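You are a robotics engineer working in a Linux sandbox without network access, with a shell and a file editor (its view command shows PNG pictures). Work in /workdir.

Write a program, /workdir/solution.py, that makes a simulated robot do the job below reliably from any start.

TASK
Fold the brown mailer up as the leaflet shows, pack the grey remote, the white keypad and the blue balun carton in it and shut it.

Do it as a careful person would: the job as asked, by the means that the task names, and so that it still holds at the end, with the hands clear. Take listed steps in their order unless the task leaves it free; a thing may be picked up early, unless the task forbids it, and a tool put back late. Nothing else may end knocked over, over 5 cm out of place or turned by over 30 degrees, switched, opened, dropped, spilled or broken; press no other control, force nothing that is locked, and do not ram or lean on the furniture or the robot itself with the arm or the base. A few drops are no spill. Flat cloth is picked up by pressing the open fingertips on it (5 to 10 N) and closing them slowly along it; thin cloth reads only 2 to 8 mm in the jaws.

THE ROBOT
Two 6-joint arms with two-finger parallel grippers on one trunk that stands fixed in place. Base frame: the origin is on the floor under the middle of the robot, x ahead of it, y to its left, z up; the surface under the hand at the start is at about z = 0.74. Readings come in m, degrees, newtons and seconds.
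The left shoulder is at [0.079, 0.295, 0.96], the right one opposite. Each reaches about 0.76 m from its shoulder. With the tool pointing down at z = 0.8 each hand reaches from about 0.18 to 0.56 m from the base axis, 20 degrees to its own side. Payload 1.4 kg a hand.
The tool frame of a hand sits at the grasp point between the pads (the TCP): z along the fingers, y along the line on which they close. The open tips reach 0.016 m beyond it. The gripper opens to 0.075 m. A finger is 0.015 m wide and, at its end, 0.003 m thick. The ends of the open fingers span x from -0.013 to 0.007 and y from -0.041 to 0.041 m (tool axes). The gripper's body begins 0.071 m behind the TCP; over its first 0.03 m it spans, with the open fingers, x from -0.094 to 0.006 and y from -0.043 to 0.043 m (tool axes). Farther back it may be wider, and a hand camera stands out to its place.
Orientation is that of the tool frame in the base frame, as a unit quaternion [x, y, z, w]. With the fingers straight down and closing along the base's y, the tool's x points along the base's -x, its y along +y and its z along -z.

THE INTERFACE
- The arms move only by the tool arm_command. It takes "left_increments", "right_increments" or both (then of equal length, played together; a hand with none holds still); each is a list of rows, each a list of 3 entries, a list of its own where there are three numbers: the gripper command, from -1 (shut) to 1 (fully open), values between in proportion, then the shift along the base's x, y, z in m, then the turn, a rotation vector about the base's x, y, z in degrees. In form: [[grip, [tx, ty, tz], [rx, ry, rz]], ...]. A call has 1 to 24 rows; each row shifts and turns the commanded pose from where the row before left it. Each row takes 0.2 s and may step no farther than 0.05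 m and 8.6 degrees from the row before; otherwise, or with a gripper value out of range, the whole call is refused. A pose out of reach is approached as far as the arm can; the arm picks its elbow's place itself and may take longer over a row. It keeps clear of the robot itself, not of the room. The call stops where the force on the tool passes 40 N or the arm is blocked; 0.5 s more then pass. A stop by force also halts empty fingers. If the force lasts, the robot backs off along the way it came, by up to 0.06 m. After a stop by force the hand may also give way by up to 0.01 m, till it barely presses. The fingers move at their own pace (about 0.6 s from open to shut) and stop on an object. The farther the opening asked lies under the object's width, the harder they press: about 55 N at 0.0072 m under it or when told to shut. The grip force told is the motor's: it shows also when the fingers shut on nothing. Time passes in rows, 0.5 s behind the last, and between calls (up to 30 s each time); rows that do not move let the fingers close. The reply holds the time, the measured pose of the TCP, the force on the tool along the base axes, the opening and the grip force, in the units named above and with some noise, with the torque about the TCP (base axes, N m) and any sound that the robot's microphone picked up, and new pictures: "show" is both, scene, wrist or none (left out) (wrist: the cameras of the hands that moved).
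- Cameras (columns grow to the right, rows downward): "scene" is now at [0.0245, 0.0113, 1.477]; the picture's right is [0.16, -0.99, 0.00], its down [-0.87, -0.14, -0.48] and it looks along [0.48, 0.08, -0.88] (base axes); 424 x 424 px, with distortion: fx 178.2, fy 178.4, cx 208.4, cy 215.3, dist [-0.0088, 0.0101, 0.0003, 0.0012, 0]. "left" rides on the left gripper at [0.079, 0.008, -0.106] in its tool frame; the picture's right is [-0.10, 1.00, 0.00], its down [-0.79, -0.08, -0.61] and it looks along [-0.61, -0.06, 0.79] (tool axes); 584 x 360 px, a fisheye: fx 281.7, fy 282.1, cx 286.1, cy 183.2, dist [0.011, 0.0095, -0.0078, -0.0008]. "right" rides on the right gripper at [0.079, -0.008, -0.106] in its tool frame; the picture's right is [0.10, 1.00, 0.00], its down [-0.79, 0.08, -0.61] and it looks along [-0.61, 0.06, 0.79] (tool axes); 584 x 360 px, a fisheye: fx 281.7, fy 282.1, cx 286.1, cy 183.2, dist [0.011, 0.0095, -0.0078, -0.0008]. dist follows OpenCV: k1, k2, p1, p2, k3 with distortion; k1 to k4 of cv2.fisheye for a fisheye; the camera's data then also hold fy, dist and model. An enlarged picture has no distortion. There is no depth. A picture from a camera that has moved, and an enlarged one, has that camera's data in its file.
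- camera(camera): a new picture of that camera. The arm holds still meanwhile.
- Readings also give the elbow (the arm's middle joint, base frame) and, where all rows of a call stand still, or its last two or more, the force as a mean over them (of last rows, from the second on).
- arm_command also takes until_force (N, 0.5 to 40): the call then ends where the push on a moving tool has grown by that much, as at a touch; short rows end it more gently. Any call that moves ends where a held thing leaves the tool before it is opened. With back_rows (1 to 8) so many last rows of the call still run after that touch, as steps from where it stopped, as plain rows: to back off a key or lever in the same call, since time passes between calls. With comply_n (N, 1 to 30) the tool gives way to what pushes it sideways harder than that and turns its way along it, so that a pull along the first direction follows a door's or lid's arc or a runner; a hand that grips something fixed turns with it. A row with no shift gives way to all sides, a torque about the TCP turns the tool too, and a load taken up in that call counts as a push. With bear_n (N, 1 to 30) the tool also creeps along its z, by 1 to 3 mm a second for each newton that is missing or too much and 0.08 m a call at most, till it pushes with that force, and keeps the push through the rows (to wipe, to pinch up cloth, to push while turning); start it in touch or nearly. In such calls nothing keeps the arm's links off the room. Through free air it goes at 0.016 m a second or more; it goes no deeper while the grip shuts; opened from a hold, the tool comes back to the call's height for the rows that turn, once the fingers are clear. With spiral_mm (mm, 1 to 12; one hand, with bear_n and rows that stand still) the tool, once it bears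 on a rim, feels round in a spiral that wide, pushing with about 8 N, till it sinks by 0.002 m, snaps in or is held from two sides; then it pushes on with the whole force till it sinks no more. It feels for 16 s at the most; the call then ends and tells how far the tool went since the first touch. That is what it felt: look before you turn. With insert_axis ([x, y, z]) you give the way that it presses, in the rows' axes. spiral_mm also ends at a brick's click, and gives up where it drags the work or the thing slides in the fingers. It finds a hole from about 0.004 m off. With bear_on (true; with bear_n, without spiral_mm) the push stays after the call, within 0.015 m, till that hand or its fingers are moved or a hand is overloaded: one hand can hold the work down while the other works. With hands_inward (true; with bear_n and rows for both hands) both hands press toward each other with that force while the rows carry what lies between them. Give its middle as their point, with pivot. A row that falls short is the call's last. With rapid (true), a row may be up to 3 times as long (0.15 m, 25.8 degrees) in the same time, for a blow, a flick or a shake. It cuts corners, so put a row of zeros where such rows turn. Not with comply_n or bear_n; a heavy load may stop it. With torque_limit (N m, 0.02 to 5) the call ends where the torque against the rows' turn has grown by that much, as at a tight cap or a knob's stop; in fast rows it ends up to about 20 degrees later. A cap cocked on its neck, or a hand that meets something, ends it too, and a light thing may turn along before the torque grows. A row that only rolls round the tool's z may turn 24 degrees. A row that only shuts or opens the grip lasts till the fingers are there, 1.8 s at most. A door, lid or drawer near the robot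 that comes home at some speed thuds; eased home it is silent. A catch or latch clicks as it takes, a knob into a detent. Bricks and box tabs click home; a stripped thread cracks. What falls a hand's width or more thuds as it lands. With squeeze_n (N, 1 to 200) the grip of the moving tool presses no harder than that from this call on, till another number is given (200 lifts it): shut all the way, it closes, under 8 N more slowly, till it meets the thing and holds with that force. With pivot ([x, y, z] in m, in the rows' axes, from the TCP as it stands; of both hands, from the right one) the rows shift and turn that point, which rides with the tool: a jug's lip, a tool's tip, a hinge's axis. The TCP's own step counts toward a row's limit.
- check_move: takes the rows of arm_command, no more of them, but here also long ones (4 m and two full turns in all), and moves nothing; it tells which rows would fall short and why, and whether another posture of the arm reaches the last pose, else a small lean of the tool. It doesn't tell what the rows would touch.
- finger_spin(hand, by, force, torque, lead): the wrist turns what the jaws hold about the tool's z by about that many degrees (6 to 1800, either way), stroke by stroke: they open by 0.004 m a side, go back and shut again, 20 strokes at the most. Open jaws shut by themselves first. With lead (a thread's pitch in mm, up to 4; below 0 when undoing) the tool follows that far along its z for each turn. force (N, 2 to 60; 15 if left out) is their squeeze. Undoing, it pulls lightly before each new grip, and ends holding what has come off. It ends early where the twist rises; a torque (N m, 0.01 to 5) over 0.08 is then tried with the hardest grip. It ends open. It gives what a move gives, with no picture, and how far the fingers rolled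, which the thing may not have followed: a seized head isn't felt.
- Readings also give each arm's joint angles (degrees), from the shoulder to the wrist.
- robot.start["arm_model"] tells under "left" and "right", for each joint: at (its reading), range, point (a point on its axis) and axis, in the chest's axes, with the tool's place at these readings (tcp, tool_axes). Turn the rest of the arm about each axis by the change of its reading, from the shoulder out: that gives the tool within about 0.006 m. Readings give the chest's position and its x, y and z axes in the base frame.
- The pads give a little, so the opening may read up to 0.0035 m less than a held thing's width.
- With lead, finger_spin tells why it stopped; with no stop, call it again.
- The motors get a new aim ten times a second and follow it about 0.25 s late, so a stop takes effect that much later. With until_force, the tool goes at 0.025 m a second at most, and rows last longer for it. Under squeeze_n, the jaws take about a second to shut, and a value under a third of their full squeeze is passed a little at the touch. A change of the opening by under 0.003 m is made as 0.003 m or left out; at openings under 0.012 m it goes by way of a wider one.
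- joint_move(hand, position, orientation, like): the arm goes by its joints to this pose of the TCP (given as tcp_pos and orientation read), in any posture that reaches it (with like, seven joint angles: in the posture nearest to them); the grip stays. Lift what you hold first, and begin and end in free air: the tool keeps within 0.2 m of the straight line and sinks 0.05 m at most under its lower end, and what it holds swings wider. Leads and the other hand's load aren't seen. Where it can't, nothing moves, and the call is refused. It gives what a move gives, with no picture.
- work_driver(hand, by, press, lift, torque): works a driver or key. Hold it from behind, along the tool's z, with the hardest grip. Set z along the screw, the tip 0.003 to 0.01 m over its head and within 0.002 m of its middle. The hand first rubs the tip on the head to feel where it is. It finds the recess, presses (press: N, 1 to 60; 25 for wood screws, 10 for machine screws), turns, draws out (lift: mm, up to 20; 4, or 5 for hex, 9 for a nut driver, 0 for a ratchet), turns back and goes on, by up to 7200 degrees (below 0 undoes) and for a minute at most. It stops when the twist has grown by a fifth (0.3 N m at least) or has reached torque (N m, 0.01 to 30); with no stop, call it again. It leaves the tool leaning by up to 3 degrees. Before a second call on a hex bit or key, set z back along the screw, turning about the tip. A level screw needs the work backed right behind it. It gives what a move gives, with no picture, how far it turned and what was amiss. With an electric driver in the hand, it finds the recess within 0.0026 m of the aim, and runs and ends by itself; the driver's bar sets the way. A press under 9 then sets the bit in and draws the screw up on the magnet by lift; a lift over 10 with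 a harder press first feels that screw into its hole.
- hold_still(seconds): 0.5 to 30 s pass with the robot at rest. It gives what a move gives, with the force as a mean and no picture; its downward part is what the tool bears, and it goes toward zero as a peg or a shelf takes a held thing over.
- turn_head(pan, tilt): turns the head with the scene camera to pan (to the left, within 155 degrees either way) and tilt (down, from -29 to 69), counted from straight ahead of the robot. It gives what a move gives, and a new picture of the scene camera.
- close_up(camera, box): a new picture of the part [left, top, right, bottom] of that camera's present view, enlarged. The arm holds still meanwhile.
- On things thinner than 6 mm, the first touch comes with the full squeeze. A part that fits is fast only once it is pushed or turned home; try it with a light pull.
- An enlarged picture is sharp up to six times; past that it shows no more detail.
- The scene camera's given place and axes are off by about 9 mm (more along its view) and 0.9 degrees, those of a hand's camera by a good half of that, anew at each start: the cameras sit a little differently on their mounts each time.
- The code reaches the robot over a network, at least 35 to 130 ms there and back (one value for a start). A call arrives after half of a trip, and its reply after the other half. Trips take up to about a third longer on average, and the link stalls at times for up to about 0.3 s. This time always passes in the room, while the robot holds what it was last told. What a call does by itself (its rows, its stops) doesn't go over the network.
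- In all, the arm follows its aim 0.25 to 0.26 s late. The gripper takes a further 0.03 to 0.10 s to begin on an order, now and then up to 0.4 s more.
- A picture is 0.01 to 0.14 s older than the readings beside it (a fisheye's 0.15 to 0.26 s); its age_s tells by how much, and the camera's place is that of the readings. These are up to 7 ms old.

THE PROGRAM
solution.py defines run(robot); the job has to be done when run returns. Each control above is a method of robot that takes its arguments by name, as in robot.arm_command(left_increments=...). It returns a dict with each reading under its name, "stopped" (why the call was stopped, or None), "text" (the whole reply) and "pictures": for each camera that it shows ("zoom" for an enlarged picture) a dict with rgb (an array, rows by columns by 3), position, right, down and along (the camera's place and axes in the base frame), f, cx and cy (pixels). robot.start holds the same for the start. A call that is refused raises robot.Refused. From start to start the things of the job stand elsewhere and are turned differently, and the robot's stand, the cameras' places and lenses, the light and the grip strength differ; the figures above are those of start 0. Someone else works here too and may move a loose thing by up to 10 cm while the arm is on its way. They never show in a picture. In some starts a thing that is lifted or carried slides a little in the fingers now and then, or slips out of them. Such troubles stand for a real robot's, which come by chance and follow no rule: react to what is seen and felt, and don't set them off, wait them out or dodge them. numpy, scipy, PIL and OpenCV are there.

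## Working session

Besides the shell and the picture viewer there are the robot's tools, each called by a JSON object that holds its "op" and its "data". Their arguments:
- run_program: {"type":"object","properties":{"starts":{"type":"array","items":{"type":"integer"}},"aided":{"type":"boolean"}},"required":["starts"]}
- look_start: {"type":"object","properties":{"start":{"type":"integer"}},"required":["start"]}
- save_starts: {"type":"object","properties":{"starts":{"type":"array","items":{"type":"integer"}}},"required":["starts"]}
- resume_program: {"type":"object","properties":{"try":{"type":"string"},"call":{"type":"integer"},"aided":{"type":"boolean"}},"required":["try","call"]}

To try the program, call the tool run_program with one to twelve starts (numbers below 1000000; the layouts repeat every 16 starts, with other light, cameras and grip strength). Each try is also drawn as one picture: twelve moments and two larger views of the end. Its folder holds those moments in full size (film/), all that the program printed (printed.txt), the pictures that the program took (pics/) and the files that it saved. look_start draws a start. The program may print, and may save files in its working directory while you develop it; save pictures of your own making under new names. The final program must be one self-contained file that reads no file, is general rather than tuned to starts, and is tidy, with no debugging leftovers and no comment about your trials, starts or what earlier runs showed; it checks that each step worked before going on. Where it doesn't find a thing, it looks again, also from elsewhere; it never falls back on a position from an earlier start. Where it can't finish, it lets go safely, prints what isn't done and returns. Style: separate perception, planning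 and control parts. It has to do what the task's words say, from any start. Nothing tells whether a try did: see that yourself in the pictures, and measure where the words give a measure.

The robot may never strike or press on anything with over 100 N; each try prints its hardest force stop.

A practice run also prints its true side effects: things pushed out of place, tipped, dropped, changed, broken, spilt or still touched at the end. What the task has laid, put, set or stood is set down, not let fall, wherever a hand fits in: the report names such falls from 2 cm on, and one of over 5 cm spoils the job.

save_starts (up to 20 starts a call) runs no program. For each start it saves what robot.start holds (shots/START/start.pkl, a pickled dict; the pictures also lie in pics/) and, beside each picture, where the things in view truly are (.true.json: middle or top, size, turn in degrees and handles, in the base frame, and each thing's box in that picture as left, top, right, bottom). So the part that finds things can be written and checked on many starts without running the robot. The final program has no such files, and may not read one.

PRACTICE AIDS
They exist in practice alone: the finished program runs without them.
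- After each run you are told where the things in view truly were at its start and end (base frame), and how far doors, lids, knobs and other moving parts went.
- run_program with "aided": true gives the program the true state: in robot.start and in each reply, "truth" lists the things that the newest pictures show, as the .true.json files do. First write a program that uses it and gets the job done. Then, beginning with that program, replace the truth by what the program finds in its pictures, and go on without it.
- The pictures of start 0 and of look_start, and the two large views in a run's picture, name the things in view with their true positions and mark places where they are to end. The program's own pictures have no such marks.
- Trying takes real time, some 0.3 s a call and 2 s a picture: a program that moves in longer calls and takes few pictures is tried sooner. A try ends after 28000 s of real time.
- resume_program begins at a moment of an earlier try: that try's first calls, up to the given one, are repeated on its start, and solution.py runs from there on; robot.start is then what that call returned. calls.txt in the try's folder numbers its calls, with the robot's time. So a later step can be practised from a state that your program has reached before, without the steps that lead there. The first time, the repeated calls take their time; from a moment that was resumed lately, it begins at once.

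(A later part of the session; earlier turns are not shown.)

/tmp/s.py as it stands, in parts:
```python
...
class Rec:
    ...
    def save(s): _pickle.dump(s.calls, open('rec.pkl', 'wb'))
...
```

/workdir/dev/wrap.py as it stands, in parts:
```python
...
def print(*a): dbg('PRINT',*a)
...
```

```bash
cd /workdir && head -5 runs/129_start1023/calls.txt | cut -c1-200; grep -n "def shut" -A70 src/g_job.py | head -150; grep -n "def work" -A45 src/g_job.py
```

```text
1 1.2 s turn_head
2 4.4 s arm_command
3 4.5 s close_up
4 5.6 s close_up
5 5.9 s close_up
337:    def shut(self):
338-        eyes, hands = self.eyes, self.hands
339-
340-        def break_lid(_):
341-            self.hold_wall(-1)
342-            hands.shift_mailer(-1, shutting_place(eyes.front_edge()))
343-            hands.rest(-1)
344-            eyes.look()
345-            hands.break_lid(1)
346-            hands.rest(1)
347-
348-        def look():
349-            hands.go(-1, OPEN, hands.poses(-1).side_view(), settle=False)
350-            eyes.look_at_lid(-1)
351-
352-        def act(_):
353-            if not tuck_is_inside(eyes.folds):
354-                hands.enter_tuck(1)
355-                look()
356-            if tuck_is_inside(eyes.folds):
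357-                hands.press_lid(1)
358-            hands.rest(1)
359-
360-        self.insist_on_fold('lid', 20, break_lid, {'lid': (-15, 55)})
361-        hands.rest(-1)
362-        self.insist('the lid shut', lambda: eyes.folds['lid'] > 84, act, look)
363-        hands.rest(-1)
364-
365-
366-def run(robot):
367-    job = Job(robot)
368-    try:
369-        job.work()
370-        print('The mailer is folded, packed and shut.')
371-    except Exception as trouble:
372-        print(f'Stopped ({type(trouble).__name__}: {trouble}). Not done: ' + '; '.join(job.left_to_do()) + '.')
373-        job.hands.withdraw()
32:    def work(self):
33-        """Does the steps in their order. One that a setback cuts short is taken up again where it stands."""
34-        for _ in range(4):
35-            try:
36-                for _, step in self.steps()[self.steps_done:]:
37-                    step()
38-                    self.steps_done += 1
39-                return
40-            except Setback as setback:
41-                print(f'Setback: {setback}')
42-                self.hands.withdraw()
43-        raise Unfinished('too many setbacks')
44-
45-    def insist(self, what, done, act, look, tries=4):
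46-        """Acts and looks until something is done. After a setback the hands let go and the eyes start afresh."""
47-        for attempt in range(tries):
48-            if done():
49-                return
50-            try:
51-                act(attempt)
52-                look()
53-            except Setback as setback:
54-                print(f'Setback, {what}: {setback}')
55-                self.hands.withdraw()
56-                try:
57-                    look()
58-                except Setback as setback:
59-                    print(f'Setback, {what}: {setback}')
60-        if not done():
61-            raise Unfinished(what)
62-
63-    def insist_on_fold(self, name, least, act, loose, tries=4):
64-        what = f'the {name} folded' if isinstance(name, str) else f'the {HAND_NAME[name[1]]} {name[0]} folded'
65-        self.insist(what, lambda: self.eyes.folds[name] >= least, act,
66-                    lambda: self.eyes.look({name: least + 10}, {}, loose={name: (-10, 110), **loose}), tries)
67-
68-    def search_missing(self):
69-        for item in ITEMS:
70-            if item not in self.eyes.items and item not in self.packed:
71-                self.hands.search(item)
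72-
73-    def survey(self):
74-        self.hands.stand_aside()
75-        self.eyes.find_blank()
76-        self.eyes.survey()
77-        self.reserved = work_area(self.eyes.plan, self.eyes.place)
```

```bash
cd /workdir && for d in runs/128_* runs/129_*; do echo "$d: $(ls $d/pics/*.png | wc -l) $(ls $d/pics/*_zoom.png | tail -16 | xargs -n1 basename | tr '\n' ' ' | sed 's/_zoom.png//g')"; cat $d/printed.txt | cut -c1-160; done
```

```text
runs/128_start1008: 136 598 627 628 637 657 663 673 677 685 697 706 718 724 736 756 764 
Setback, the keypad out of the way: stopped in row 2 (right hand): the held thing left the tool; the commanded pose is now the measured one
The mailer is folded, packed and shut.
runs/128_start1009: 105 511 512 513 538 539 547 569 578 591 595 603 616 621 637 657 665 
The mailer is folded, packed and shut.
runs/128_start1011: 110 545 546 547 571 572 580 600 606 619 623 631 641 646 658 673 681 
Setback, the right wall locked: stopped in row 4 (right hand): the force on the tool passed its limit at 40 N (the readings are from after the stop); the comman
The mailer is folded, packed and shut.
runs/128_start1012: 107 530 531 532 556 557 565 586 594 607 611 620 632 638 652 673 681 
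The mailer is folded, packed and shut.
runs/128_start1014: 119 571 572 598 599 606 624 632 643 648 657 668 681 686 701 721 729 
The mailer is folded, packed and shut.
runs/128_start1015: 110 503 504 505 533 534 541 559 567 579 583 591 603 608 620 637 645 
The mailer is folded, packed and shut.
runs/128_start1018: 128 591 592 599 620 628 638 642 648 660 665 675 694 695 701 724 732 
The mailer is folded, packed and shut.
runs/128_start1021: 109 513 514 515 543 544 552 572 581 592 596 604 614 619 633 650 659 
The mailer is folded, packed and shut.
runs/129_start1010: 133 622 623 624 653 654 661 681 690 699 703 713 724 729 745 761 769 
Setback, the front folded: the front edge slipped off the finger
The mailer is folded, packed and shut.
runs/129_start1013: 106 541 542 543 566 567 576 595 604 613 617 626 639 644 659 673 681 
Setback, the front folded: stopped in row 10 (left hand): the force on the tool passed its limit at 40 N (the readings are from after the stop); the commanded p
The mailer is folded, packed and shut.
runs/129_start1016: 115 506 507 508 535 536 544 562 568 580 584 590 600 605 615 633 641 
Setback, the remote out of the way: the jaws did not shut across the remote
The mailer is folded, packed and shut.
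runs/129_start1017: 110 533 534 535 564 565 572 592 600 610 614 622 634 639 649 669 677 
The mailer is folded, packed and shut.
runs/129_start1019: 127 586 587 588 616 617 625 643 649 659 663 669 678 684 697 714 723 
The mailer is folded, packed and shut.
runs/129_start1020: 122 570 571 598 599 606 624 632 641 645 654 663 675 681 693 710 718 
The mailer is folded, packed and shut.
runs/129_start1022: 124 597 598 599 625 626 633 653 662 675 679 687 700 705 717 732 740 
The mailer is folded, packed and shut.
runs/129_start1023: 119 553 554 556 595 596 604 622 628 640 644 651 660 665 676 690 698 
Setback, the front folded: stopped in row 1 (right hand): the force on the tool passed its limit at 53 N (the readings are from after the stop); the commanded p
The mailer is folded, packed and shut.
```

```bash
cd /workdir && cat > dev/endcheck.py <<'EOF'
import glob, sys
from PIL import Image, ImageDraw
runs = sorted(glob.glob('runs/128_*') + glob.glob('runs/129_*'))
S = 236
for part in (0, 1):
    sheet = Image.new('RGB', (S * 6, S * 4))
    for k, d in enumerate(runs[part * 8:part * 8 + 8]):
        z = sorted(glob.glob(d + '/pics/*_zoom.png'))
        for j, f in enumerate((z[-11], z[-4], z[-1])):
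            im = Image.open(f).convert('RGB')
            w, h = im.size
            im = im.crop((int(w * .15), int(h * .15), int(w * .85), int(h * .85))).resize((S, S), Image.LANCZOS)
            ImageDraw.Draw(im).text((3, 3), d[-4:] + ' ' + f.split('/')[-1][:3], fill=(255, 0, 0))
            sheet.paste(im, (((k % 2) * 3 + j) * S, (k // 2) * S))
    sheet.save(f'/tmp/endcheck{part}.png')
EOF
python3 dev/endcheck.py
```

```text
(no output)
```

View /tmp/endcheck0.png

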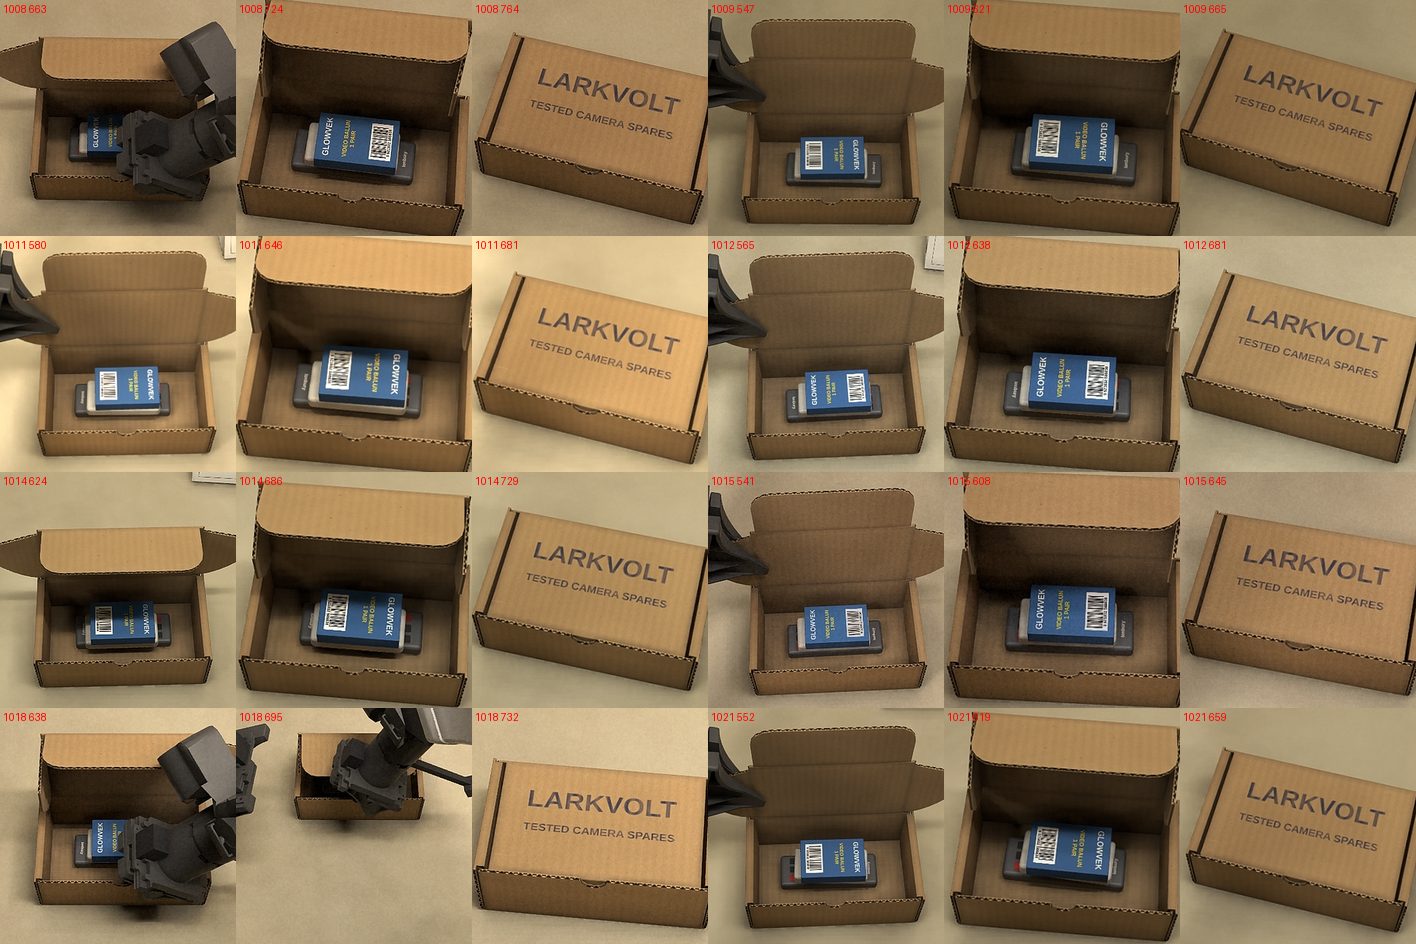

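View /tmp/endcheck1.png

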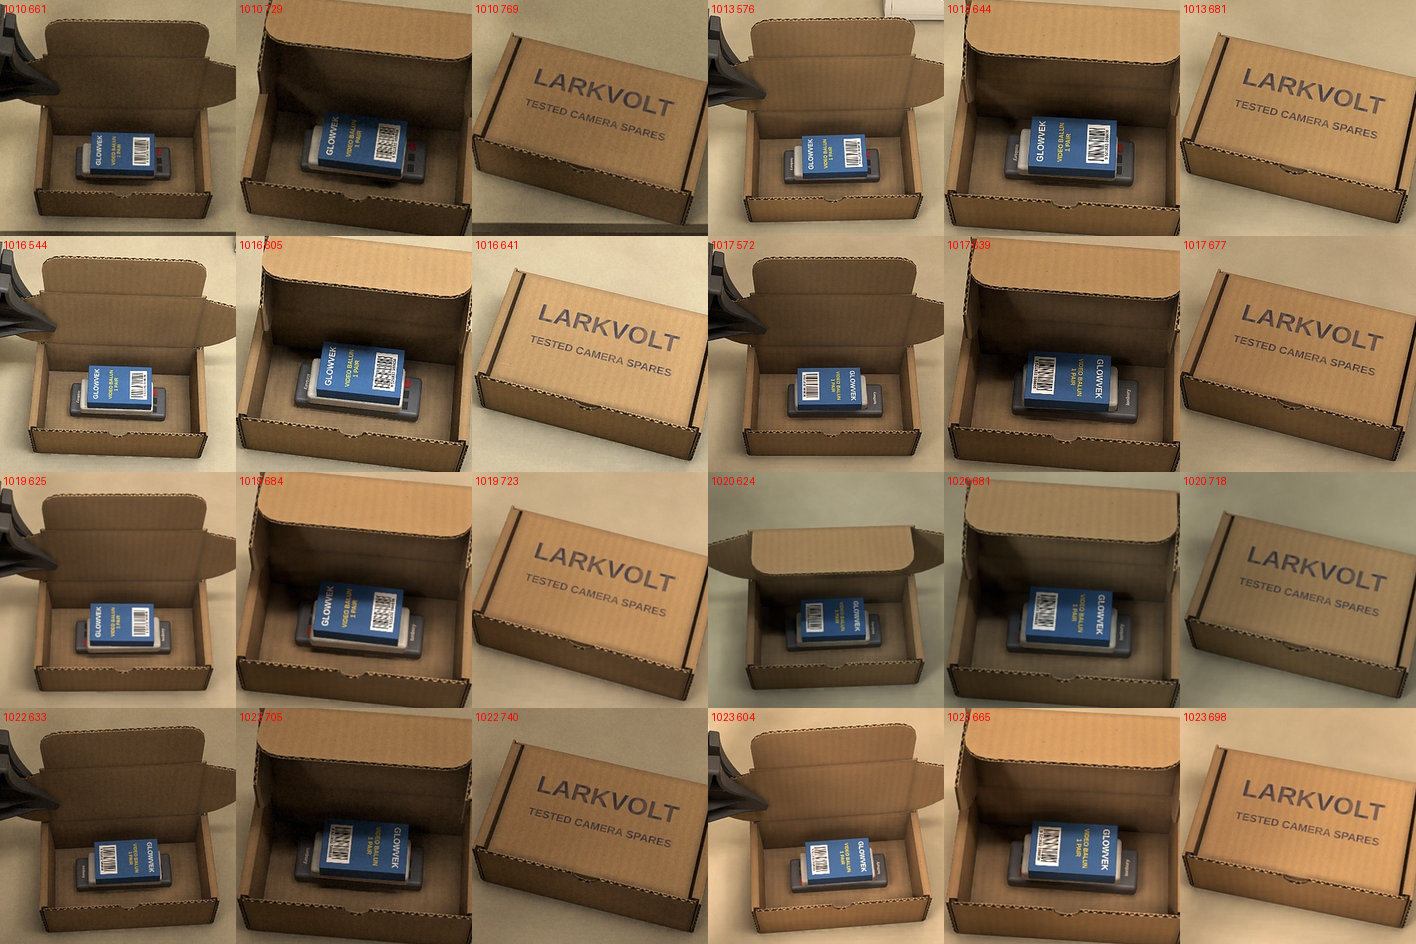

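```bash
cd /workdir && grep -v "^[0-9]* [0-9.]* s \(arm_command\|close_up\|camera\|check_move\|hold_still\|turn_head\|joint_move\)$" runs/129_start1023/calls.txt | head; for d in runs/128_* runs/129_*; do echo $d; grep -v "^[0-9]* [0-9.]* s [a-z_]*$" $d/calls.txt | grep -i "limit\|40 N\|left the tool" | cut -c1-170; done; cat src/g_job.py | sed -n 78,336p
```

```text
runs/128_start1008
runs/128_start1009
runs/128_start1011
runs/128_start1012
runs/128_start1014
runs/128_start1015
runs/128_start1018
runs/128_start1021
runs/129_start1010
runs/129_start1013
runs/129_start1016
runs/129_start1017
runs/129_start1019
runs/129_start1020
runs/129_start1022
runs/129_start1023
        if self.eyes.calibrated:
            self.search_missing()

    def get_bearings(self):
        eyes, hands = self.eyes, self.hands

        def calibrate(attempt):
            eyes.turn_head(*HEAD_TURNS[attempt])
            self.survey()
            self.arms.errors = eyes.calibrate(hands.look_round())
            for side in SIDES:
                self.arms.take_stock(side)

        self.insist('the arms calibrated', lambda: eyes.calibrated, calibrate, lambda: None)
        eyes.items.clear()
        eyes.last_places.clear()

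    def allowed_cells(self, item):
        plan = self.eyes.plan
        taken = plan.covered([place(item_corners(other)) for other, place in self.eyes.items.items() if other != item], 28)
        return (cv2.erode(self.eyes.free.astype(np.uint8), plan.disc(12)) > 0) & ~taken

    def nearer_first(self, item):
        return sorted(SIDES, key=lambda s: norm(self.eyes.last_places[item].p - shoulder(s)))

    def part_items(self, attempt):
        """Draws an item away from another on or against which it lies, the fallen one first. False where all lie apart."""
        eyes = self.eyes
        places = {item: place for item, place in eyes.last_places.items() if item not in self.packed}
        crowded = [item for item in places if item_gap(item, places) < min(12 + 5 * attempt, 24)]
        if not crowded:
            return False
        item = eyes.fallen if eyes.fallen in crowded else crowded[0]
        pull = parting_pull(item, places, eyes.plan, eyes.free, self.reserved)
        side, eyes.last_places[item] = self.nearer_first(item)[0], places[item].shifted(pull / 2)
        self.hands.draw(side, places[item].p + 1.5 * ITEM_HEIGHT * UP, pull)
        return True

    def packing_side(self, item, least):
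        sides = self.nearer_first(item) if item in self.eyes.items else []
        return next((s for s in sides if best_grip(self.hands.room(s), self.eyes.items[item], least=least)), None)

    def is_stowed(self, item):
        place = self.eyes.items.get(item)
        return place is not None and not self.reserved[self.eyes.plan.cells(place(footprint(item, -6)))].any()

    def stow(self, item, attempt):
        """Brings an item a step nearer to a place out of the mailer's way, if it can be one where a hand takes it from
        straight above. One that is too far off is drawn nearer first; one with no room on its side is laid on the flat
        blank for the other hand."""
        eyes, hands = self.eyes, self.hands
        if self.part_items(attempt):
            return
        if item not in eyes.items:
            raise Setback(f'the {item} is not to be seen')
        place, rooms = eyes.items[item], {s: hands.room(s) for s in SIDES}
        grips = {s: best_grip(rooms[s], place, PITCHES) for s in self.nearer_first(item)}
        takers = [s for s in grips if grips[s]]
        if not takers:
            side, top = next(iter(grips)), place.p + ITEM_HEIGHT * UP
            return hands.draw(side, top, 70 * unit((vec(400, -250 * side, 0) - top) * (1, 1, 0)))
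        clear = free_places(item, eyes.plan, self.allowed_cells(item) & ~self.reserved, place.p[:2])
        options = [(clear, s, s, pitches) for pitches in ((0,), PITCHES) for s in takers]
        if eyes.folds['front'] < 20:
            options += [(free_places(item, eyes.plan, self.allowed_cells(item), vec(400, 0)), s, -s, (0,)) for s in takers]
        for places, side, next_side, pitches in options:
            goal = stowing_place(places, rooms[side], grips[side], rooms[next_side], pitches)
            if goal:
                hands.take(side, item, PITCHES)
                held = hands.load[3]
                hands.put_down(goal if np.trace(held.R.T @ grips[side].R) > 1 else goal @ Pose(turn_z(180)))
                return hands.stand_aside()
        raise Setback(f'there is no place for the {item}')

    def stow_all(self):
        self.insist('the items found', lambda: len(self.eyes.items) == len(ITEMS), self.part_items, self.survey, tries=6)
        for item in sorted(ITEMS, key=lambda item: norm(self.eyes.items[item].p - WALLS_PLACE.p), reverse=True):
            self.insist(f'the {item} out of the way', lambda: self.is_stowed(item), lambda n: self.stow(item, n),
                        self.survey, tries=10)

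    def make_room(self):
        eyes, hands = self.eyes, self.hands

        def drag(_):
            hands.slide(drag_paths(eyes.place, *drag_stroke(eyes.place), eyes.front_edge()), 20)

        self.stow_all()
        self.insist('the blank in the middle', lambda: blank_is_placed(eyes.place), drag, eyes.find_blank, tries=16)
        self.survey()
        self.stow_all()

    def fold_front(self):
        eyes, hands = self.eyes, self.hands

        def peel():
            for tilt, force in ((4, 15), (4, 18), (6, 14), (4, 16)):
                eyes.look()
                if eyes.folds['back'] > 8 or hands.peel(tilt, force):
                    return
            raise Setback('the front edge slipped off the finger')

        def act(_):
            start = eyes.folds['front']
            if start > 25:
                hands.press(-1, 'floor, clear of the front')
                hands.reach_round_front(start)
            else:
                hands.press(-1, 'back panel')
                peel()
                hands.reach_under_front()
                hands.press(-1, 'floor, clear of the front')
                eyes.look({'back': 16, 'front': 20}, loose={'front': (0, 44)})
            hands.fold_front(start)
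            hands.rest(1)

        eyes.may_tip = True
        self.insist_on_fold('front', 60, act, {}, tries=5)
        hands.rest(-1)

    def fold_back(self):
        eyes, hands = self.eyes, self.hands

        def square_up():
            if not back_in_reach(eyes.place, eyes.fence):
                hands.rest(1)
                eyes.look()
                self.hold_wall(-1, back_place(eyes.fence))
                hands.rest(-1)
                eyes.look({'front': 75.0}, loose={'front': (62, 92)})

        def lift(_):
            square_up()
            hands.press(1, 'floor, clear of the lid')
            eyes.look(loose={'front': (56, 92)})
            hands.raise_back()
            hands.rest(-1)

        def bend(_):
            square_up()
            hands.press(1, 'side flap')
            eyes.look()
            hands.fold_back()
            hands.rest(-1)

        self.insist_on_fold('back', 38, lift, {})
        eyes.may_tip = False
        self.insist_on_fold('back', 74, bend, {'front': (40, 100)})
        hands.rest(1)

    def hold_wall(self, side, place=None):
        """Has a hand pinch the front wall, and the mailer stand at place."""
        eyes, hands = self.eyes, self.hands
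        fresh = hands.holds[side] != 'front wall'
        if fresh:
            if hands.holds[-side]:
                hands.rest(-side)
                eyes.look(loose={'front': (50, 100)})
            hands.release(side)
            hands.pinch_wall(side)
        if fresh or place and abs(wrap(place.yaw - eyes.place.yaw)) > 4:
            if place:
                hands.shift_mailer(side, place)
            eyes.look()

    def fold_ears(self):
        for side in SIDES:
            for wall in ('back', 'front'):
                def act(_):
                    self.hold_wall(-side, ears_place(side))
                    self.hands.fold_ear(side, wall)
                    self.hands.rest(side)

                self.insist_on_fold((wall + ' ear', side), 72, act, {'back': (55, 100)})

    def lock_sides(self):
        eyes, hands = self.eyes, self.hands
        for side in (-1, 1):
            outer, top, inner = ((name, side) for name in ('outer', 'top', 'inner'))
            locked = {outer: 90.0, top: 88.0, inner: 92.0, 'front': 89.0, 'back': 89.0,
                      ('front ear', side): 90.0, ('back ear', side): 90.0}

            def lift(_):
                self.hold_wall(-side, SIDES_PLACE)
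                hands.raise_side(side)
                hands.rest(side)

            def roll(_):
                self.hold_wall(-side, SIDES_PLACE)
                if eyes.folds['back'] < 85:
                    hands.straighten_back(side)
                if hands.roll_side(side):
                    self.latched.add(side)
                hands.rest(side)

            def look():
                sprung_back, only_raised = {outer: 52.0, top: 37.0, inner: 70.0}, {outer: 50.0, top: 10.0, inner: 10.0}
                eyes.look(locked, sprung_back, only_raised, loose={outer: (30, 95)})
                if eyes.folds[outer] < 78:
                    self.latched.discard(side)

            self.insist_on_fold(outer, 30, lift, {})
            self.insist(f'the {HAND_NAME[side]} wall locked', lambda: side in self.latched, roll, look)
            eyes.settle_folds(locked)

    def pack(self):
        eyes, hands = self.eyes, self.hands

        def is_placed():
            return self.inside is not None and not any(hands.holds.values()) and norm(eyes.place.p - goal.p) < 12

        def place_mailer(_):
            side = next((s for s in SIDES if hands.holds[s]), -1)
            self.hold_wall(side)
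            hands.shift_mailer(side, goal)
            hands.rest(side)

        def look(item=None):
            hands.stand_aside()
            inside = eyes.look_inside()
            if item and inside[item] > self.inside[item] + 900:
                self.packed.append(item)
            self.inside = inside
            eyes.find_items([other for other in ITEMS if other not in self.packed])
            self.search_missing()

        def put_in(item, attempt):
            side = self.packing_side(item, min(6 + 2 * attempt, 11))
            if side is None:
                self.stow(item, attempt)
            elif not self.part_items(attempt):
                hands.take(side, item)
                hands.put_in(len(self.packed))
                hands.rest(side)

        goal = packing_place(eyes.front_edge())
        self.insist('the mailer in place for packing', is_placed, place_mailer, look)
        self.reserved = packing_area(eyes.plan, eyes.place)
        for item in ITEMS:
            self.insist(f'the {item} packed', lambda: item in self.packed, lambda n: put_in(item, n), lambda: look(item), tries=9)

    def fold_lid_flaps(self):
        eyes, hands = self.eyes, self.hands

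        def fold_tuck(_):
            hands.pinch_lid(-1)
            eyes.look()
            hands.fold_tuck(1)
            hands.rest(1)
            hands.rest(-1)

        self.insist_on_fold('tuck', 60, fold_tuck, {'lid': (-15, 30)})
        for side in (-1, 1):
            def fold_wing(_):
                self.hold_wall(-side)
                hands.fold_wing(side)
                hands.rest(side)

            self.insist_on_fold(('wing', side), 84, fold_wing, {'lid': (-15, 30)})
```

```bash
cd /workdir && awk '{print}' runs/129_start1023/calls.txt | sed -n 120,235p | awk '{printf "%s:%s:%s  ", $1,$2,substr($4,1,5)} END {print ""}'; ls runs/129_start1023/pics/*.png | xargs -n1 basename | tr '\n' ' '; grep -n "def peel" -A48 src/f_hands.py; grep -n "def reach_under_front" -A60 src/f_hands.py; grep -n "def press(" -A32 src/f_hands.py
```

```text
120:156.4:arm_c  121:158.6:arm_c  122:158.7:close  123:159.8:close  124:161.7:arm_c  125:162.4:arm_c  126:164.4:arm_c  127:166.6:arm_c  128:167.3:arm_c  129:169.4:arm_c  130:170.6:arm_c  131:173.7:arm_c  132:174.9:arm_c  133:176.9:arm_c  134:176.9:close  135:178.0:close  136:180.3:arm_c  137:181.0:arm_c  138:183.0:arm_c  139:185.1:arm_c  140:185.9:arm_c  141:187.9:arm_c  142:189.1:arm_c  143:192.3:arm_c  144:193.5:arm_c  145:195.5:arm_c  146:195.6:close  147:196.6:close  148:198.3:arm_c  149:198.4:close  150:199.4:close  151:199.6:close  152:199.8:close  153:200.2:close  154:200.6:close  155:204.2:arm_c  156:204.9:arm_c  157:206.0:hold_  158:208.2:arm_c  159:210.0:arm_c  160:210.9:arm_c  161:211.0:close  162:215.5:arm_c  163:216.6:hold_  164:217.4:arm_c  165:219.1:arm_c  166:221.1:arm_c  167:225.5:arm_c  168:230.1:hold_  169:231.0:arm_c  170:233.0:arm_c  171:234.0:hold_  172:234.8:arm_c  173:235.8:hold_  174:236.8:arm_c  175:240.4:arm_c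  176:248.0:hold_  177:250.8:arm_c  178:253.5:arm_c  179:254.6:arm_c  180:255.7:arm_c  181:257.9:arm_c  182:262.7:arm_c  183:264.5:arm_c  184:266.9:arm_c  185:266.9:close  186:277.1:arm_c  187:277.9:arm_c  188:278.9:hold_  189:279.7:arm_c  190:281.8:arm_c  191:283.6:arm_c  192:284.5:arm_c  193:284.6:close  194:291.1:arm_c  195:292.1:hold_  196:292.9:arm_c  197:294.0:hold_  198:294.9:arm_c  199:298.5:arm_c  200:306.0:hold_  201:308.8:arm_c  202:310.4:arm_c  203:311.3:arm_c  204:313.1:arm_c  205:313.8:arm_c  206:314.9:hold_  207:315.6:arm_c  208:317.6:arm_c  209:318.7:arm_c  210:320.5:arm_c  211:321.4:arm_c  212:321.5:close  213:328.1:arm_c  214:338.7:hold_  215:341.1:arm_c  216:345.2:arm_c  217:345.3:close  218:353.7:arm_c  219:355.9:arm_c  220:356.0:close  221:360.0:arm_c  222:361.1:hold_  223:361.9:arm_c  224:362.9:hold_  225:364.7:arm_c  226:365.7:arm_c  227:366.8:arm_c  228:368.6:arm_c  229:368.6:close  230:371.2:arm_c  231:372.5:arm_c  232:375.3:arm_c  233:375.4:close  234:382.7:arm_c  235:383.8:arm_c  
000_left.png 000_right.png 000_scene.png 001_scene.png 003_zoom.png 004_zoom.png 005_zoom.png 006_zoom.png 007_zoom.png 009_zoom.png 010_zoom.png 014_right.png 018_right.png 022_right.png 026_right.png 029_right.png 033_right.png 038_left.png 041_left.png 045_left.png 049_left.png 052_left.png 056_left.png 059_zoom.png 061_zoom.png 062_zoom.png 063_zoom.png 064_zoom.png 065_zoom.png 067_zoom.png 071_right.png 081_right.png 095_zoom.png 096_zoom.png 097_zoom.png 098_zoom.png 099_zoom.png 100_zoom.png 104_left.png 115_left.png 127_zoom.png 128_zoom.png 129_zoom.png 130_zoom.png 131_zoom.png 132_zoom.png 145_zoom.png 147_zoom.png 160_zoom.png 161_zoom.png 173_zoom.png 174_zoom.png 177_zoom.png 178_zoom.png 179_zoom.png 180_zoom.png 181_zoom.png 182_zoom.png 190_zoom.png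 218_zoom.png 227_zoom.png 248_zoom.png 254_zoom.png 258_zoom.png 267_zoom.png 272_zoom.png 280_zoom.png 291_zoom.png 301_zoom.png 314_zoom.png 323_zoom.png 335_zoom.png 347_zoom.png 352_zoom.png 361_zoom.png 372_zoom.png 381_zoom.png 383_zoom.png 394_zoom.png 434_zoom.png 438_zoom.png 446_zoom.png 459_zoom.png 488_zoom.png 495_zoom.png 496_zoom.png 497_zoom.png 498_zoom.png 499_zoom.png 502_left.png 511_left.png 526_zoom.png 527_zoom.png 528_zoom.png 529_zoom.png 532_right.png 541_right.png 553_zoom.png 554_zoom.png 556_zoom.png 559_right.png 569_right.png 573_right.png 580_right.png 595_zoom.png 596_zoom.png 604_zoom.png 622_zoom.png 628_zoom.png 640_zoom.png 644_zoom.png 651_zoom.png 660_zoom.png 665_zoom.png 676_zoom.png 690_zoom.png 692_left.png 698_zoom.png 701_left.png 248:    def peel(self, tilt, force):
249-        """With the back panel held, pushes a finger against the front edge and lifts it by friction alone.
250-        That leaves a slight fold in the back crease, so that fingers fit under either end."""
251-        arms, poses = self.arms, self.poses(1)
252-        self.go(1, OPEN, poses.peel(vec(45, -134, 50), tilt))
253-        arms.move(1, poses.peel(vec(45, -134, 14), tilt))
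254-        arms.touch(1, 14)
255-        down = poses.where(arms.tool(1), OPEN / 2)
256-        arms.follow(1, poses.peel(down, tilt, -4 * UP), poses.peel(down + (0, 18, 0), tilt, (0, 3, -4)), speed=CREEP)
257-        edge = np.minimum(poses.where(arms.tool(1), OPEN / 2), (np.inf, np.inf, down[2]))
258-        path, crease = [poses.peel(edge, tilt, (0, force, -9))] * 2, edge + (0, 179.5, 0)
259-        for angle in (1, 2, 3.5, 5, 8, 11, 16, 24, 32, 44):
260-            outward = spoke(90 - angle)
261-            path.append(poses.peel(crease + 179.5 * outward, tilt, UP - force * outward))
262-        arms.follow(1, *path)
263-        lifted = (poses.where(arms.tool(1), OPEN / 2) - crease) @ outward > 169.5
264-        if lifted:
265-            arms.wait(4)
266-        arms.shift(1, poses.place.R @ (0, -50, 20), speed=FAST)
267-        return lifted
268-
269-    def reach_under_front(self):
270-        """Slips a finger under the front, and with it makes sure of the slight fold in the back crease."""
271-        poses = self.poses(1)
272-        gap, under = poses.front(0, 32, rise=14, x=62)
273-        before = under.shifted(poses.place.R @ (9.8, -36.7, 0))
274-        self.go(1, gap, before.shifted(50 * UP))
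275-        self.arms.move(1, before)
276-        self.arms.follow(1, under, *(poses.under_floor(angle, 2) for angle in (15, 30, 45)))
277-        self.arms.wait(7)
278-        self.arms.follow(1, *(poses.under_floor(angle) for angle in (30, 15)), under)
279-        self.arms.touch(1, 14)
280-
281-    def reach_round_front(self, angle):
282-        poses = self.poses(1)
283-        self.go(1, *poses.front(angle, 90, rise=20))
284-        self.arms.follow(1, poses.front(angle, 85)[1], poses.front(angle)[1])
285-
286-    def fold_front(self, start):
287-        poses, path = self.poses(1), []
288-        for angle, radius in ((10, 33), (25, 38), (45, 44), (70, 47), (90, 47), (110, 47), (130, 47), (145, 47)):
289-            path += poses.front(angle, radius, 5) if angle > start else ()
290-        self.arms.follow(1, *path, speed=45)
291-        self.arms.wait(10)
292-        way_out = [poses.front(angle) for angle in (120, 95, 70)] + [poses.front(67, 85), poses.front(67, 85, rise=50)]
293-        self.arms.follow(1, *(pose for _, pose in way_out), speed=100)
294-
295-    def raise_back(self):
296-        poses, start = self.poses(-1), max(16, self.eyes.folds['back'])
269:    def reach_under_front(self):
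270-        """Slips a finger under the front, and with it makes sure of the slight fold in the back crease."""
271-        poses = self.poses(1)
272-        gap, under = poses.front(0, 32, rise=14, x=62)
273-        before = under.shifted(poses.place.R @ (9.8, -36.7, 0))
274-        self.go(1, gap, before.shifted(50 * UP))
275-        self.arms.move(1, before)
276-        self.arms.follow(1, under, *(poses.under_floor(angle, 2) for angle in (15, 30, 45)))
277-        self.arms.wait(7)
278-        self.arms.follow(1, *(poses.under_floor(angle) for angle in (30, 15)), under)
279-        self.arms.touch(1, 14)
280-
281-    def reach_round_front(self, angle):
282-        poses = self.poses(1)
283-        self.go(1, *poses.front(angle, 90, rise=20))
284-        self.arms.follow(1, poses.front(angle, 85)[1], poses.front(angle)[1])
285-
286-    def fold_front(self, start):
287-        poses, path = self.poses(1), []
288-        for angle, radius in ((10, 33), (25, 38), (45, 44), (70, 47), (90, 47), (110, 47), (130, 47), (145, 47)):
289-            path += poses.front(angle, radius, 5) if angle > start else ()
290-        self.arms.follow(1, *path, speed=45)
291-        self.arms.wait(10)
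292-        way_out = [poses.front(angle) for angle in (120, 95, 70)] + [poses.front(67, 85), poses.front(67, 85, rise=50)]
293-        self.arms.follow(1, *(pose for _, pose in way_out), speed=100)
294-
295-    def raise_back(self):
296-        poses, start = self.poses(-1), max(16, self.eyes.folds['back'])
297-        self.go(-1, 60, poses.under_lid(start, x=165, lower=18).shifted(60 * UP))
298-        self.arms.follow(-1, poses.under_lid(start, x=165, lower=18), speed=100)
299-        self.arms.follow(-1, poses.under_lid(start, x=110, lower=18), poses.under_lid(start, 1))
300-        self.arms.follow(-1, *(poses.under_lid(angle, 2.5) for angle in (30, 45, 60, 75, 92) if angle > start), speed=70)
301-        self.arms.wait(8)
302-        self.arms.follow(-1, *(poses.under_lid(angle) for angle in (75, 60, 45)), poses.under_lid(45, x=180), speed=100)
303-
304-    def fold_back(self):
305-        poses, start = self.poses(-1), self.eyes.folds['back'] - 3
306-        self.go(-1, 0, poses.behind_lid(start, x=BESIDE_WING, off=10))
307-        self.arms.follow(-1, poses.behind_lid(start, off=10), speed=100)
308-        steps = ((60, 2.5), (75, 2.5), (90, 3), (105, 3), (120, 3.5), (135, 4), (148, 4))
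309-        self.arms.follow(-1, *(poses.behind_lid(angle, force) for angle, force in steps if angle > start), speed=70)
310-        self.arms.wait(10)
311-        way_out = [poses.behind_lid(angle) for angle in (125, 105, 85, 75)] + [poses.behind_lid(75, x=BESIDE_WING)]
312-        self.arms.follow(-1, *way_out, speed=100)
313-
314-    def straighten_back(self, side):
315-        poses, start = self.poses(side), min(70, self.eyes.folds['back'])
316-        self.go(side, 0, poses.behind_wing(start, x=200, off=20))
317-        self.arms.follow(side, poses.behind_wing(start, off=20), speed=100)
318-        self.arms.follow(side, poses.behind_wing(80, 1), poses.behind_wing(97, 1))
319-        self.arms.wait(5)
320-        self.arms.follow(side, poses.behind_wing(72, off=15), poses.behind_wing(72, x=200, off=15), speed=100)
321-
322-    def fold_ear(self, side, wall):
323-        arms, poses = self.arms, self.poses(side)
324-        if wall == 'back':
325-            before, behind = poses.ear(wall, -22, radius=85), poses.ear(wall, -22, off=12)
326-        else:
327-            behind = poses.ear(wall, -10, off=12)
328-            before = behind.shifted(70 * UP)
329-        self.go(side, 0, before)
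202:    def press(self, side, hold):
203-        """Presses the card to the table with the shut fingers and leaves them pressing."""
204-        if self.holds[side] == hold:
205-            return
206-        self.release(side)
207-        arms, poses = self.arms, self.poses(side)
208-        spot, over, R, force = HOLDS[hold]
209-        self.go(side, 0, poses.at(vec(*spot, over), R), settle=False)
210-        arms.move(side, poses.at(vec(*spot, 25), R))
211-        arms.settle(side, 3, tries=1)
212-        self.holds[side], self.eyes.folds['floor'] = hold, 0.0
213-        if arms.touch(side, 25) is None:
214-            raise Setback('the fingers met nothing to press on')
215-        touched = poses.where(arms.tool(side))
216-        arms.follow(side, *(poses.at(touched, R, force=-share * force * UP) for share in (0.5, 1)), speed=30)
217-        arms.follow(side, arms.aim[side], arms.aim[side], bear_n=(3 - force) * R[2, 2], bear_on=True)
218-
219-    def _pinch(self, side, hold):
220-        self.holds[side] = hold
221-        self.arms.follow(side, 0)
222-        if not 0.7 < self.arms.gap(side) < 4.5:
223-            raise Setback(f'the jaws did not shut on the {hold} alone')
224-
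225-    def pinch_wall(self, side):
226-        folds = self.eyes.folds
227-        tipped = Poses(side, panel_frames(self.eyes.place, folds)['floor'], folds)
228-        self.go(side, 44, tipped.front_wall(folds['front'], 70))
229-        self.arms.follow(side, tipped.front_wall(folds['front']))
230-        self._pinch(side, 'front wall')
231-        self.arms.follow(side, self.poses(side).front_wall())
232-        folds.update(floor=0.0, front=89.0)
233-
234-    def shift_mailer(self, side, place):
```

```bash
cd /workdir && cat src/e_control.py
```

```text
# ---------------------------------------------------------------------------
# Control
# ---------------------------------------------------------------------------

ROW_TIME, ROWS_PER_CALL, ROW_TURN = 0.2, 24, 7.2
FAST, SLOW, CREEP = 200.0, 60.0, 25.0
FRICTION_LAG = vec(0.05, 0.22, 0.15, 0.57, 0.45, 0.47)
ARM_SAG = 2.0 * UP


class Arms:
    """Drives both arms to true poses: it allows for their calibration, their sag and their joints' friction."""

    def __init__(self, robot):
        self.robot = robot
        self.reading = robot.start
        self.errors = {s: ArmErrors(s) for s in SIDES}
        self.lead = {s: np.zeros(6) for s in SIDES}
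        self.opening = {s: self.gap(s) if self.gap(s) > 4 else 0.0 for s in SIDES}
        self.aim, self.sent, self.clicks = {}, {}, 0
        for side in SIDES:
            self.take_stock(side)

    def read_tool(self, side):
        name = HAND_NAME[side]
        return Pose(Rotation.from_quat(self.reading[name + '_orientation']).as_matrix(),
                    1000 * np.array(self.reading[name + '_tcp_pos']))

    def tool(self, side):
        return self.errors[side].true(self.read_tool(side))

    def gap(self, side):
        return 1000 * self.reading[HAND_NAME[side] + '_finger_gap']

    def force(self, side):
        return np.array(self.reading[HAND_NAME[side] + '_ft_force'])

    def wait(self, seconds):
        self._note(self.robot.hold_still(seconds=seconds))

    def _note(self, reading):
        self.reading = reading
        self.clicks += 'click' in reading.get('heard', '')

    def _command(self, side, read):
        return bent(side, read, lambda q: self.lead[side]).shifted(ARM_SAG)

    def take_stock(self, side):
        """Works out from a resting, free hand what it was last told."""
        self.aim[side], self.sent[side] = self.tool(side), self._command(side, self.read_tool(side))

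    def _steps(self, side, path, speed):
        """Pose and opening for each row of a path of poses; a plain number in it sets the opening from there on."""
        steps, at, opening = [], self.aim[side], self.opening[side]
        for item in path:
            if isinstance(item, Pose):
                steps, at = steps + [(pose, opening) for pose in between(side, at, item, speed * ROW_TIME, ROW_TURN)], item
            else:
                opening = float(item)
        return steps if isinstance(path[-1], Pose) else steps + [(at, opening)]

    def _row(self, side, pose, opening):
        shift = swing = np.zeros(3)
        if pose is not self.aim[side]:
            before, after = self.errors[side].read(self.aim[side]), self.errors[side].read(pose)
            travel = joints_for(side, after) - joints_for(side, before)
            self.lead[side] = np.clip(self.lead[side] + 3 * travel, -FRICTION_LAG, FRICTION_LAG)
            last, command = self.sent[side], self._command(side, after)
            shift, swing = command.p - last.p, turn_vector(command.R @ last.R.T)
            shift, swing = shift / max(1, norm(shift) / 49.5), swing / max(1, norm(swing) / 8.5)
            self.aim[side], self.sent[side] = pose, Pose(turn(swing) @ last.R, last.p + shift)
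        self.opening[side] = opening
        return [min(1.0, 2 * opening / OPEN - 1), (shift / 1000).tolist(), swing.tolist()]

    def move_both(self, paths, speed=FAST, holding=False, **options):
        """Plays a path for each hand. False where a touch that was asked for ended it; any other stop is a setback.
        Card that slides off a finger is no reason to stop, unless the hand is holding something."""
        steps = {s: self._steps(s, path, speed) for s, path in paths.items()}
        length, done = max(len(own) for own in steps.values()), 0
        steps = {s: own + own[-1:] * (length - len(own)) for s, own in steps.items()}
        while done < length:
            rows = {HAND_NAME[s] + '_increments': [self._row(s, *step) for step in own[done:done + ROWS_PER_CALL]]
                    for s, own in steps.items()}
            self._note(self.robot.arm_command(show='none', **rows, **options))
            stop = self.reading['stopped']
            for side in steps:
                if stop or any(key.startswith(HAND_NAME[side] + ' hand out of reach') for key in self.reading):
                    self.aim[side], self.sent[side] = self.tool(side), self.read_tool(side)
            if not stop:
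                done += ROWS_PER_CALL
                continue
            slip = re.search(r'row (\d+).*left the tool', stop)
            if 'until_force' in options and not slip:
                return False
            if holding or not slip:
                raise Setback(stop)
            done += max(1, min(int(slip.group(1)), length - done - 1))
        return True

    def move(self, side, *path, speed=FAST, **options):
        return self.move_both({side: path}, speed, **options)

    def follow(self, side, *path, speed=SLOW, **options):
        return self.move_both({side: path}, speed, **options)

    def shift(self, side, offset, **options):
        return self.follow(side, self.aim[side].shifted(offset), **options)

    def settle(self, side, tolerance=1.5, tries=2):
        """Corrects a free hand until it rests where it aims."""
        goal = self.aim[side]
        for _ in range(tries):
            self.wait(0.5)
            if norm(goal.p - self.tool(side).p) < tolerance:
                return
            self.take_stock(side)
            self.follow(side, goal)

    def touch(self, side, height, force=9, **options):
        """Lowers the hand onto what is expected so far below it. Gives the height that was left, or None where it met nothing.
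        The joints' friction can pass for a touch, so an early one counts only when it comes again."""
        level, goal = self.aim[side].p[2] - height, self.aim[side].shifted(-(height + 16) * UP)
        for _ in range(5):
            before = self.tool(side).p[2]
            if self.follow(side, goal, speed=CREEP, until_force=force, **options):
                return None
            if self.tool(side).p[2] < level + 5 or self.tool(side).p[2] > before - 1.5:
                break
        return self.tool(side).p[2] - level
```

```bash
cd /workdir && python3 - <<'EOF'
from PIL import Image
d='runs/129_start1023/'
fs=['pics/190_zoom.png','pics/218_zoom.png','pics/227_zoom.png','pics/248_zoom.png','pics/254_zoom.png','pics/258_zoom.png']
sheet=Image.new('RGB',(1260,840))
for k,f in enumerate(fs):
    sheet.paste(Image.open(d+f).convert('RGB').resize((420,420)),((k%3)*420,(k//3)*420))
sheet.save('/tmp/s1023.png')
EOF
sed -n 1,110p src/f_hands.py
```

```text
class Hands:
    """The single moves of the job. Each goes by what the eyes last saw."""

    def __init__(self, arms, eyes):
        self.arms, self.eyes = arms, eyes
        self.holds = dict.fromkeys(SIDES)
        self.load = None

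    def poses(self, side):
        return Poses(side, self.eyes.place, self.eyes.folds)

    def room(self, side, gap=OPEN):
        other = arm_balls(-side, self.arms.tool(-side), self.arms.gap(-side))
        return Room(side, gap, self.eyes.obstacles(), other)

    def go(self, side, opening, pose, settle=True):
        """Takes a free hand round whatever is in its way to a pose."""
        self.arms.move(side, opening, *self.room(side, opening).route(self.arms.aim[side], pose))
        if settle:
            self.arms.settle(side)

    def rest(self, side):
        if norm(self.arms.aim[side].p - rest_pose(side).p) > 30:
            self.release(side)
            self.go(side, self.arms.opening[side], rest_pose(side), settle=False)

    def stand_aside(self):
        self.arms.move_both({s: [aside_pose(s)] for s in SIDES})

    def release(self, side):
        """Ends a hold on the mailer."""
        hold, self.holds[side] = self.holds[side], None
        if hold == 'lid':
            self.arms.follow(side, 40)
            self.arms.shift(side, -105 * self.arms.aim[side].R[:, 2], speed=100)
        elif hold == 'front wall':
            self.arms.follow(side, 36)
            self.arms.shift(side, 75 * UP, speed=100)
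        elif hold == 'lid face':
            self.arms.shift(side, 80 * UP)
        elif hold:
            self.arms.shift(side, (HOLDS[hold][1] + 5) * UP, speed=FAST)
            self.arms.take_stock(side)

    def withdraw(self):
        """After a setback: puts down what is held and takes both hands off the work."""
        def free(side):
            if self.load and self.load[0] == side:
                self.put_down(self.load[2])
            elif not self.holds[side] and self.room(side, self.arms.gap(side)).clearance(self.arms.tool(side)) < 20:
                self.arms.shift(side, -50 * self.arms.aim[side].R[:, 2] + 15 * UP)
            self.rest(side)

        for side in sorted(SIDES, key=lambda s: bool(self.holds[s])):
            for _ in range(3):
                try:
                    free(side)
                    break
                except Setback:
                    self.load = None

    # The flat blank

    def look_round(self):
        """Both hands look at the blank from several sides. Gives the sightings."""
        sightings = []
        for side in SIDES:
            for pose in viewpoints(self.room(side), self.eyes.mounts[side], self.eyes.place((0, 50, 0)), 6):
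                self.go(side, OPEN, pose, settle=False)
                view = self.eyes.hand_view(side)
                sightings.append((side, self.arms.read_tool(side), view))
            self.go(side, OPEN, aside_pose(side), settle=False)
        return sightings

    def slide(self, paths, force):
        """Presses shut fingers on something flat and draws it along."""
        arms, pressing = self.arms, {}
        for side, path in paths.items():
            self.go(side, 0, path[0].shifted(45 * UP), settle=False)
            arms.move(side, path[0].shifted(18 * UP))
            height = arms.touch(side, 18)
            if height is None:
                raise Setback('the fingers met nothing to press on')
            path = [pose.shifted(arms.tool(side).p - path[0].p) for pose in path]
            pull = 0.4 * unit(path[-1].p - path[0].p)
            pressing[side] = [leaning(side, path[0], -force * UP)] + [leaning(side, pose, force * (pull - UP)) for pose in path]
        arms.move_both({s: path[:1] for s, path in pressing.items()}, CREEP)
        arms.move_both({s: path[1:] for s, path in pressing.items()}, 150)
        arms.move_both({s: [path[-1].shifted(45 * UP)] for s, path in paths.items()}, 100)
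        for side in paths:
            arms.take_stock(side)
        arms.move_both({s: [rest_pose(s)] for s in paths})

    # The items

    def draw(self, side, top, pull):
        """Slides an item by a finger on its top."""
        self.slide({side: pressing_path(side, [top + share * pull for share in np.linspace(-0.1, 1, 13)])[0]}, 11)

    def search(self, item):
        """Looks for an item with the hands' cameras."""
        for side in SIDES:
            found = False
            for pose in lookouts(side):
                if not found and self.room(side).clearance(pose) > SAFE:
                    self.go(side, OPEN, pose, settle=False)
                    found = self.eyes.item_in_sight(side, item)
            self.rest(side)
```

View /tmp/s1023.png

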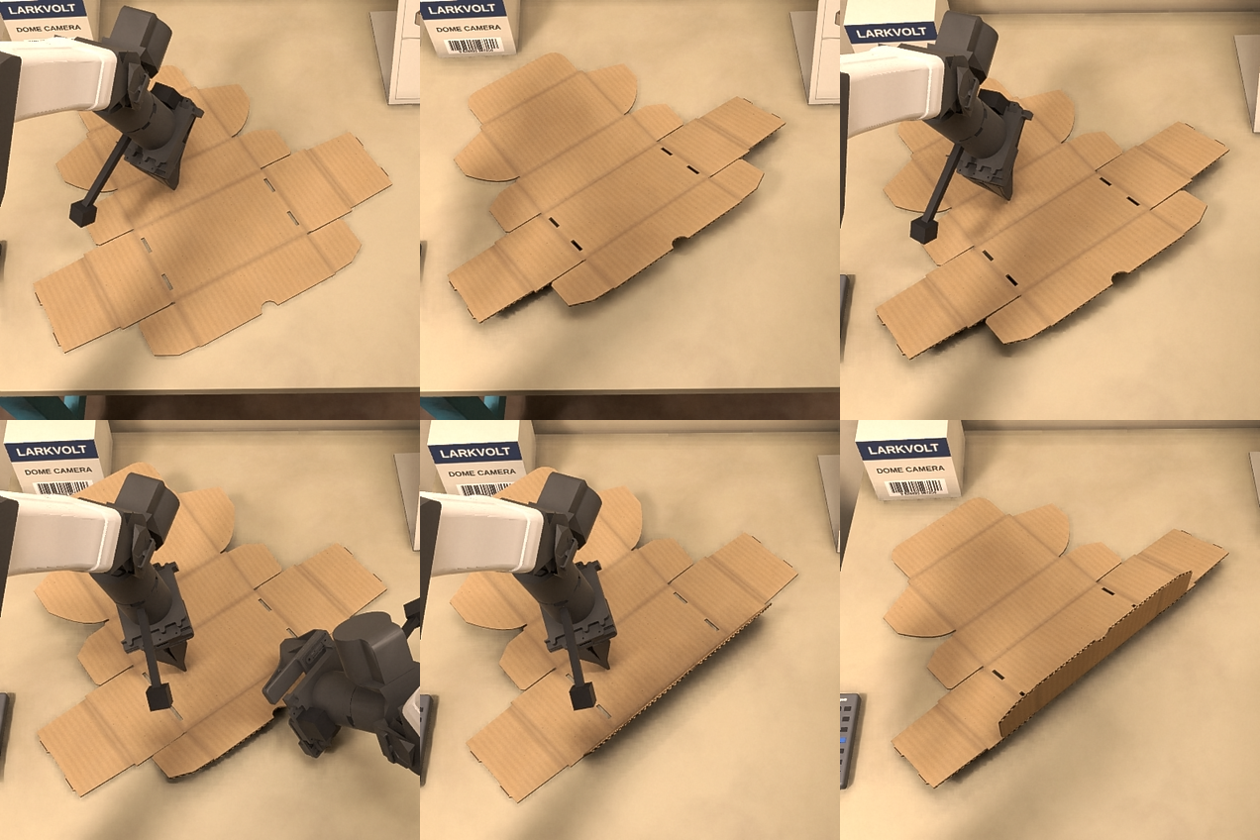

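```bash
cd /workdir && cmp solution.py final_v1.py && cat > solution.py <<'EOF'
def run(robot):
    s = robot.start
    for k in s:
        if k in ('stopped', 'time_s', 'heard') or any(w in k for w in ('tcp_pos', 'ft_force', 'moment', 'finger_gap', 'joint angles')):
            print(k, s[k])
EOF
```

```text
(no output)
```

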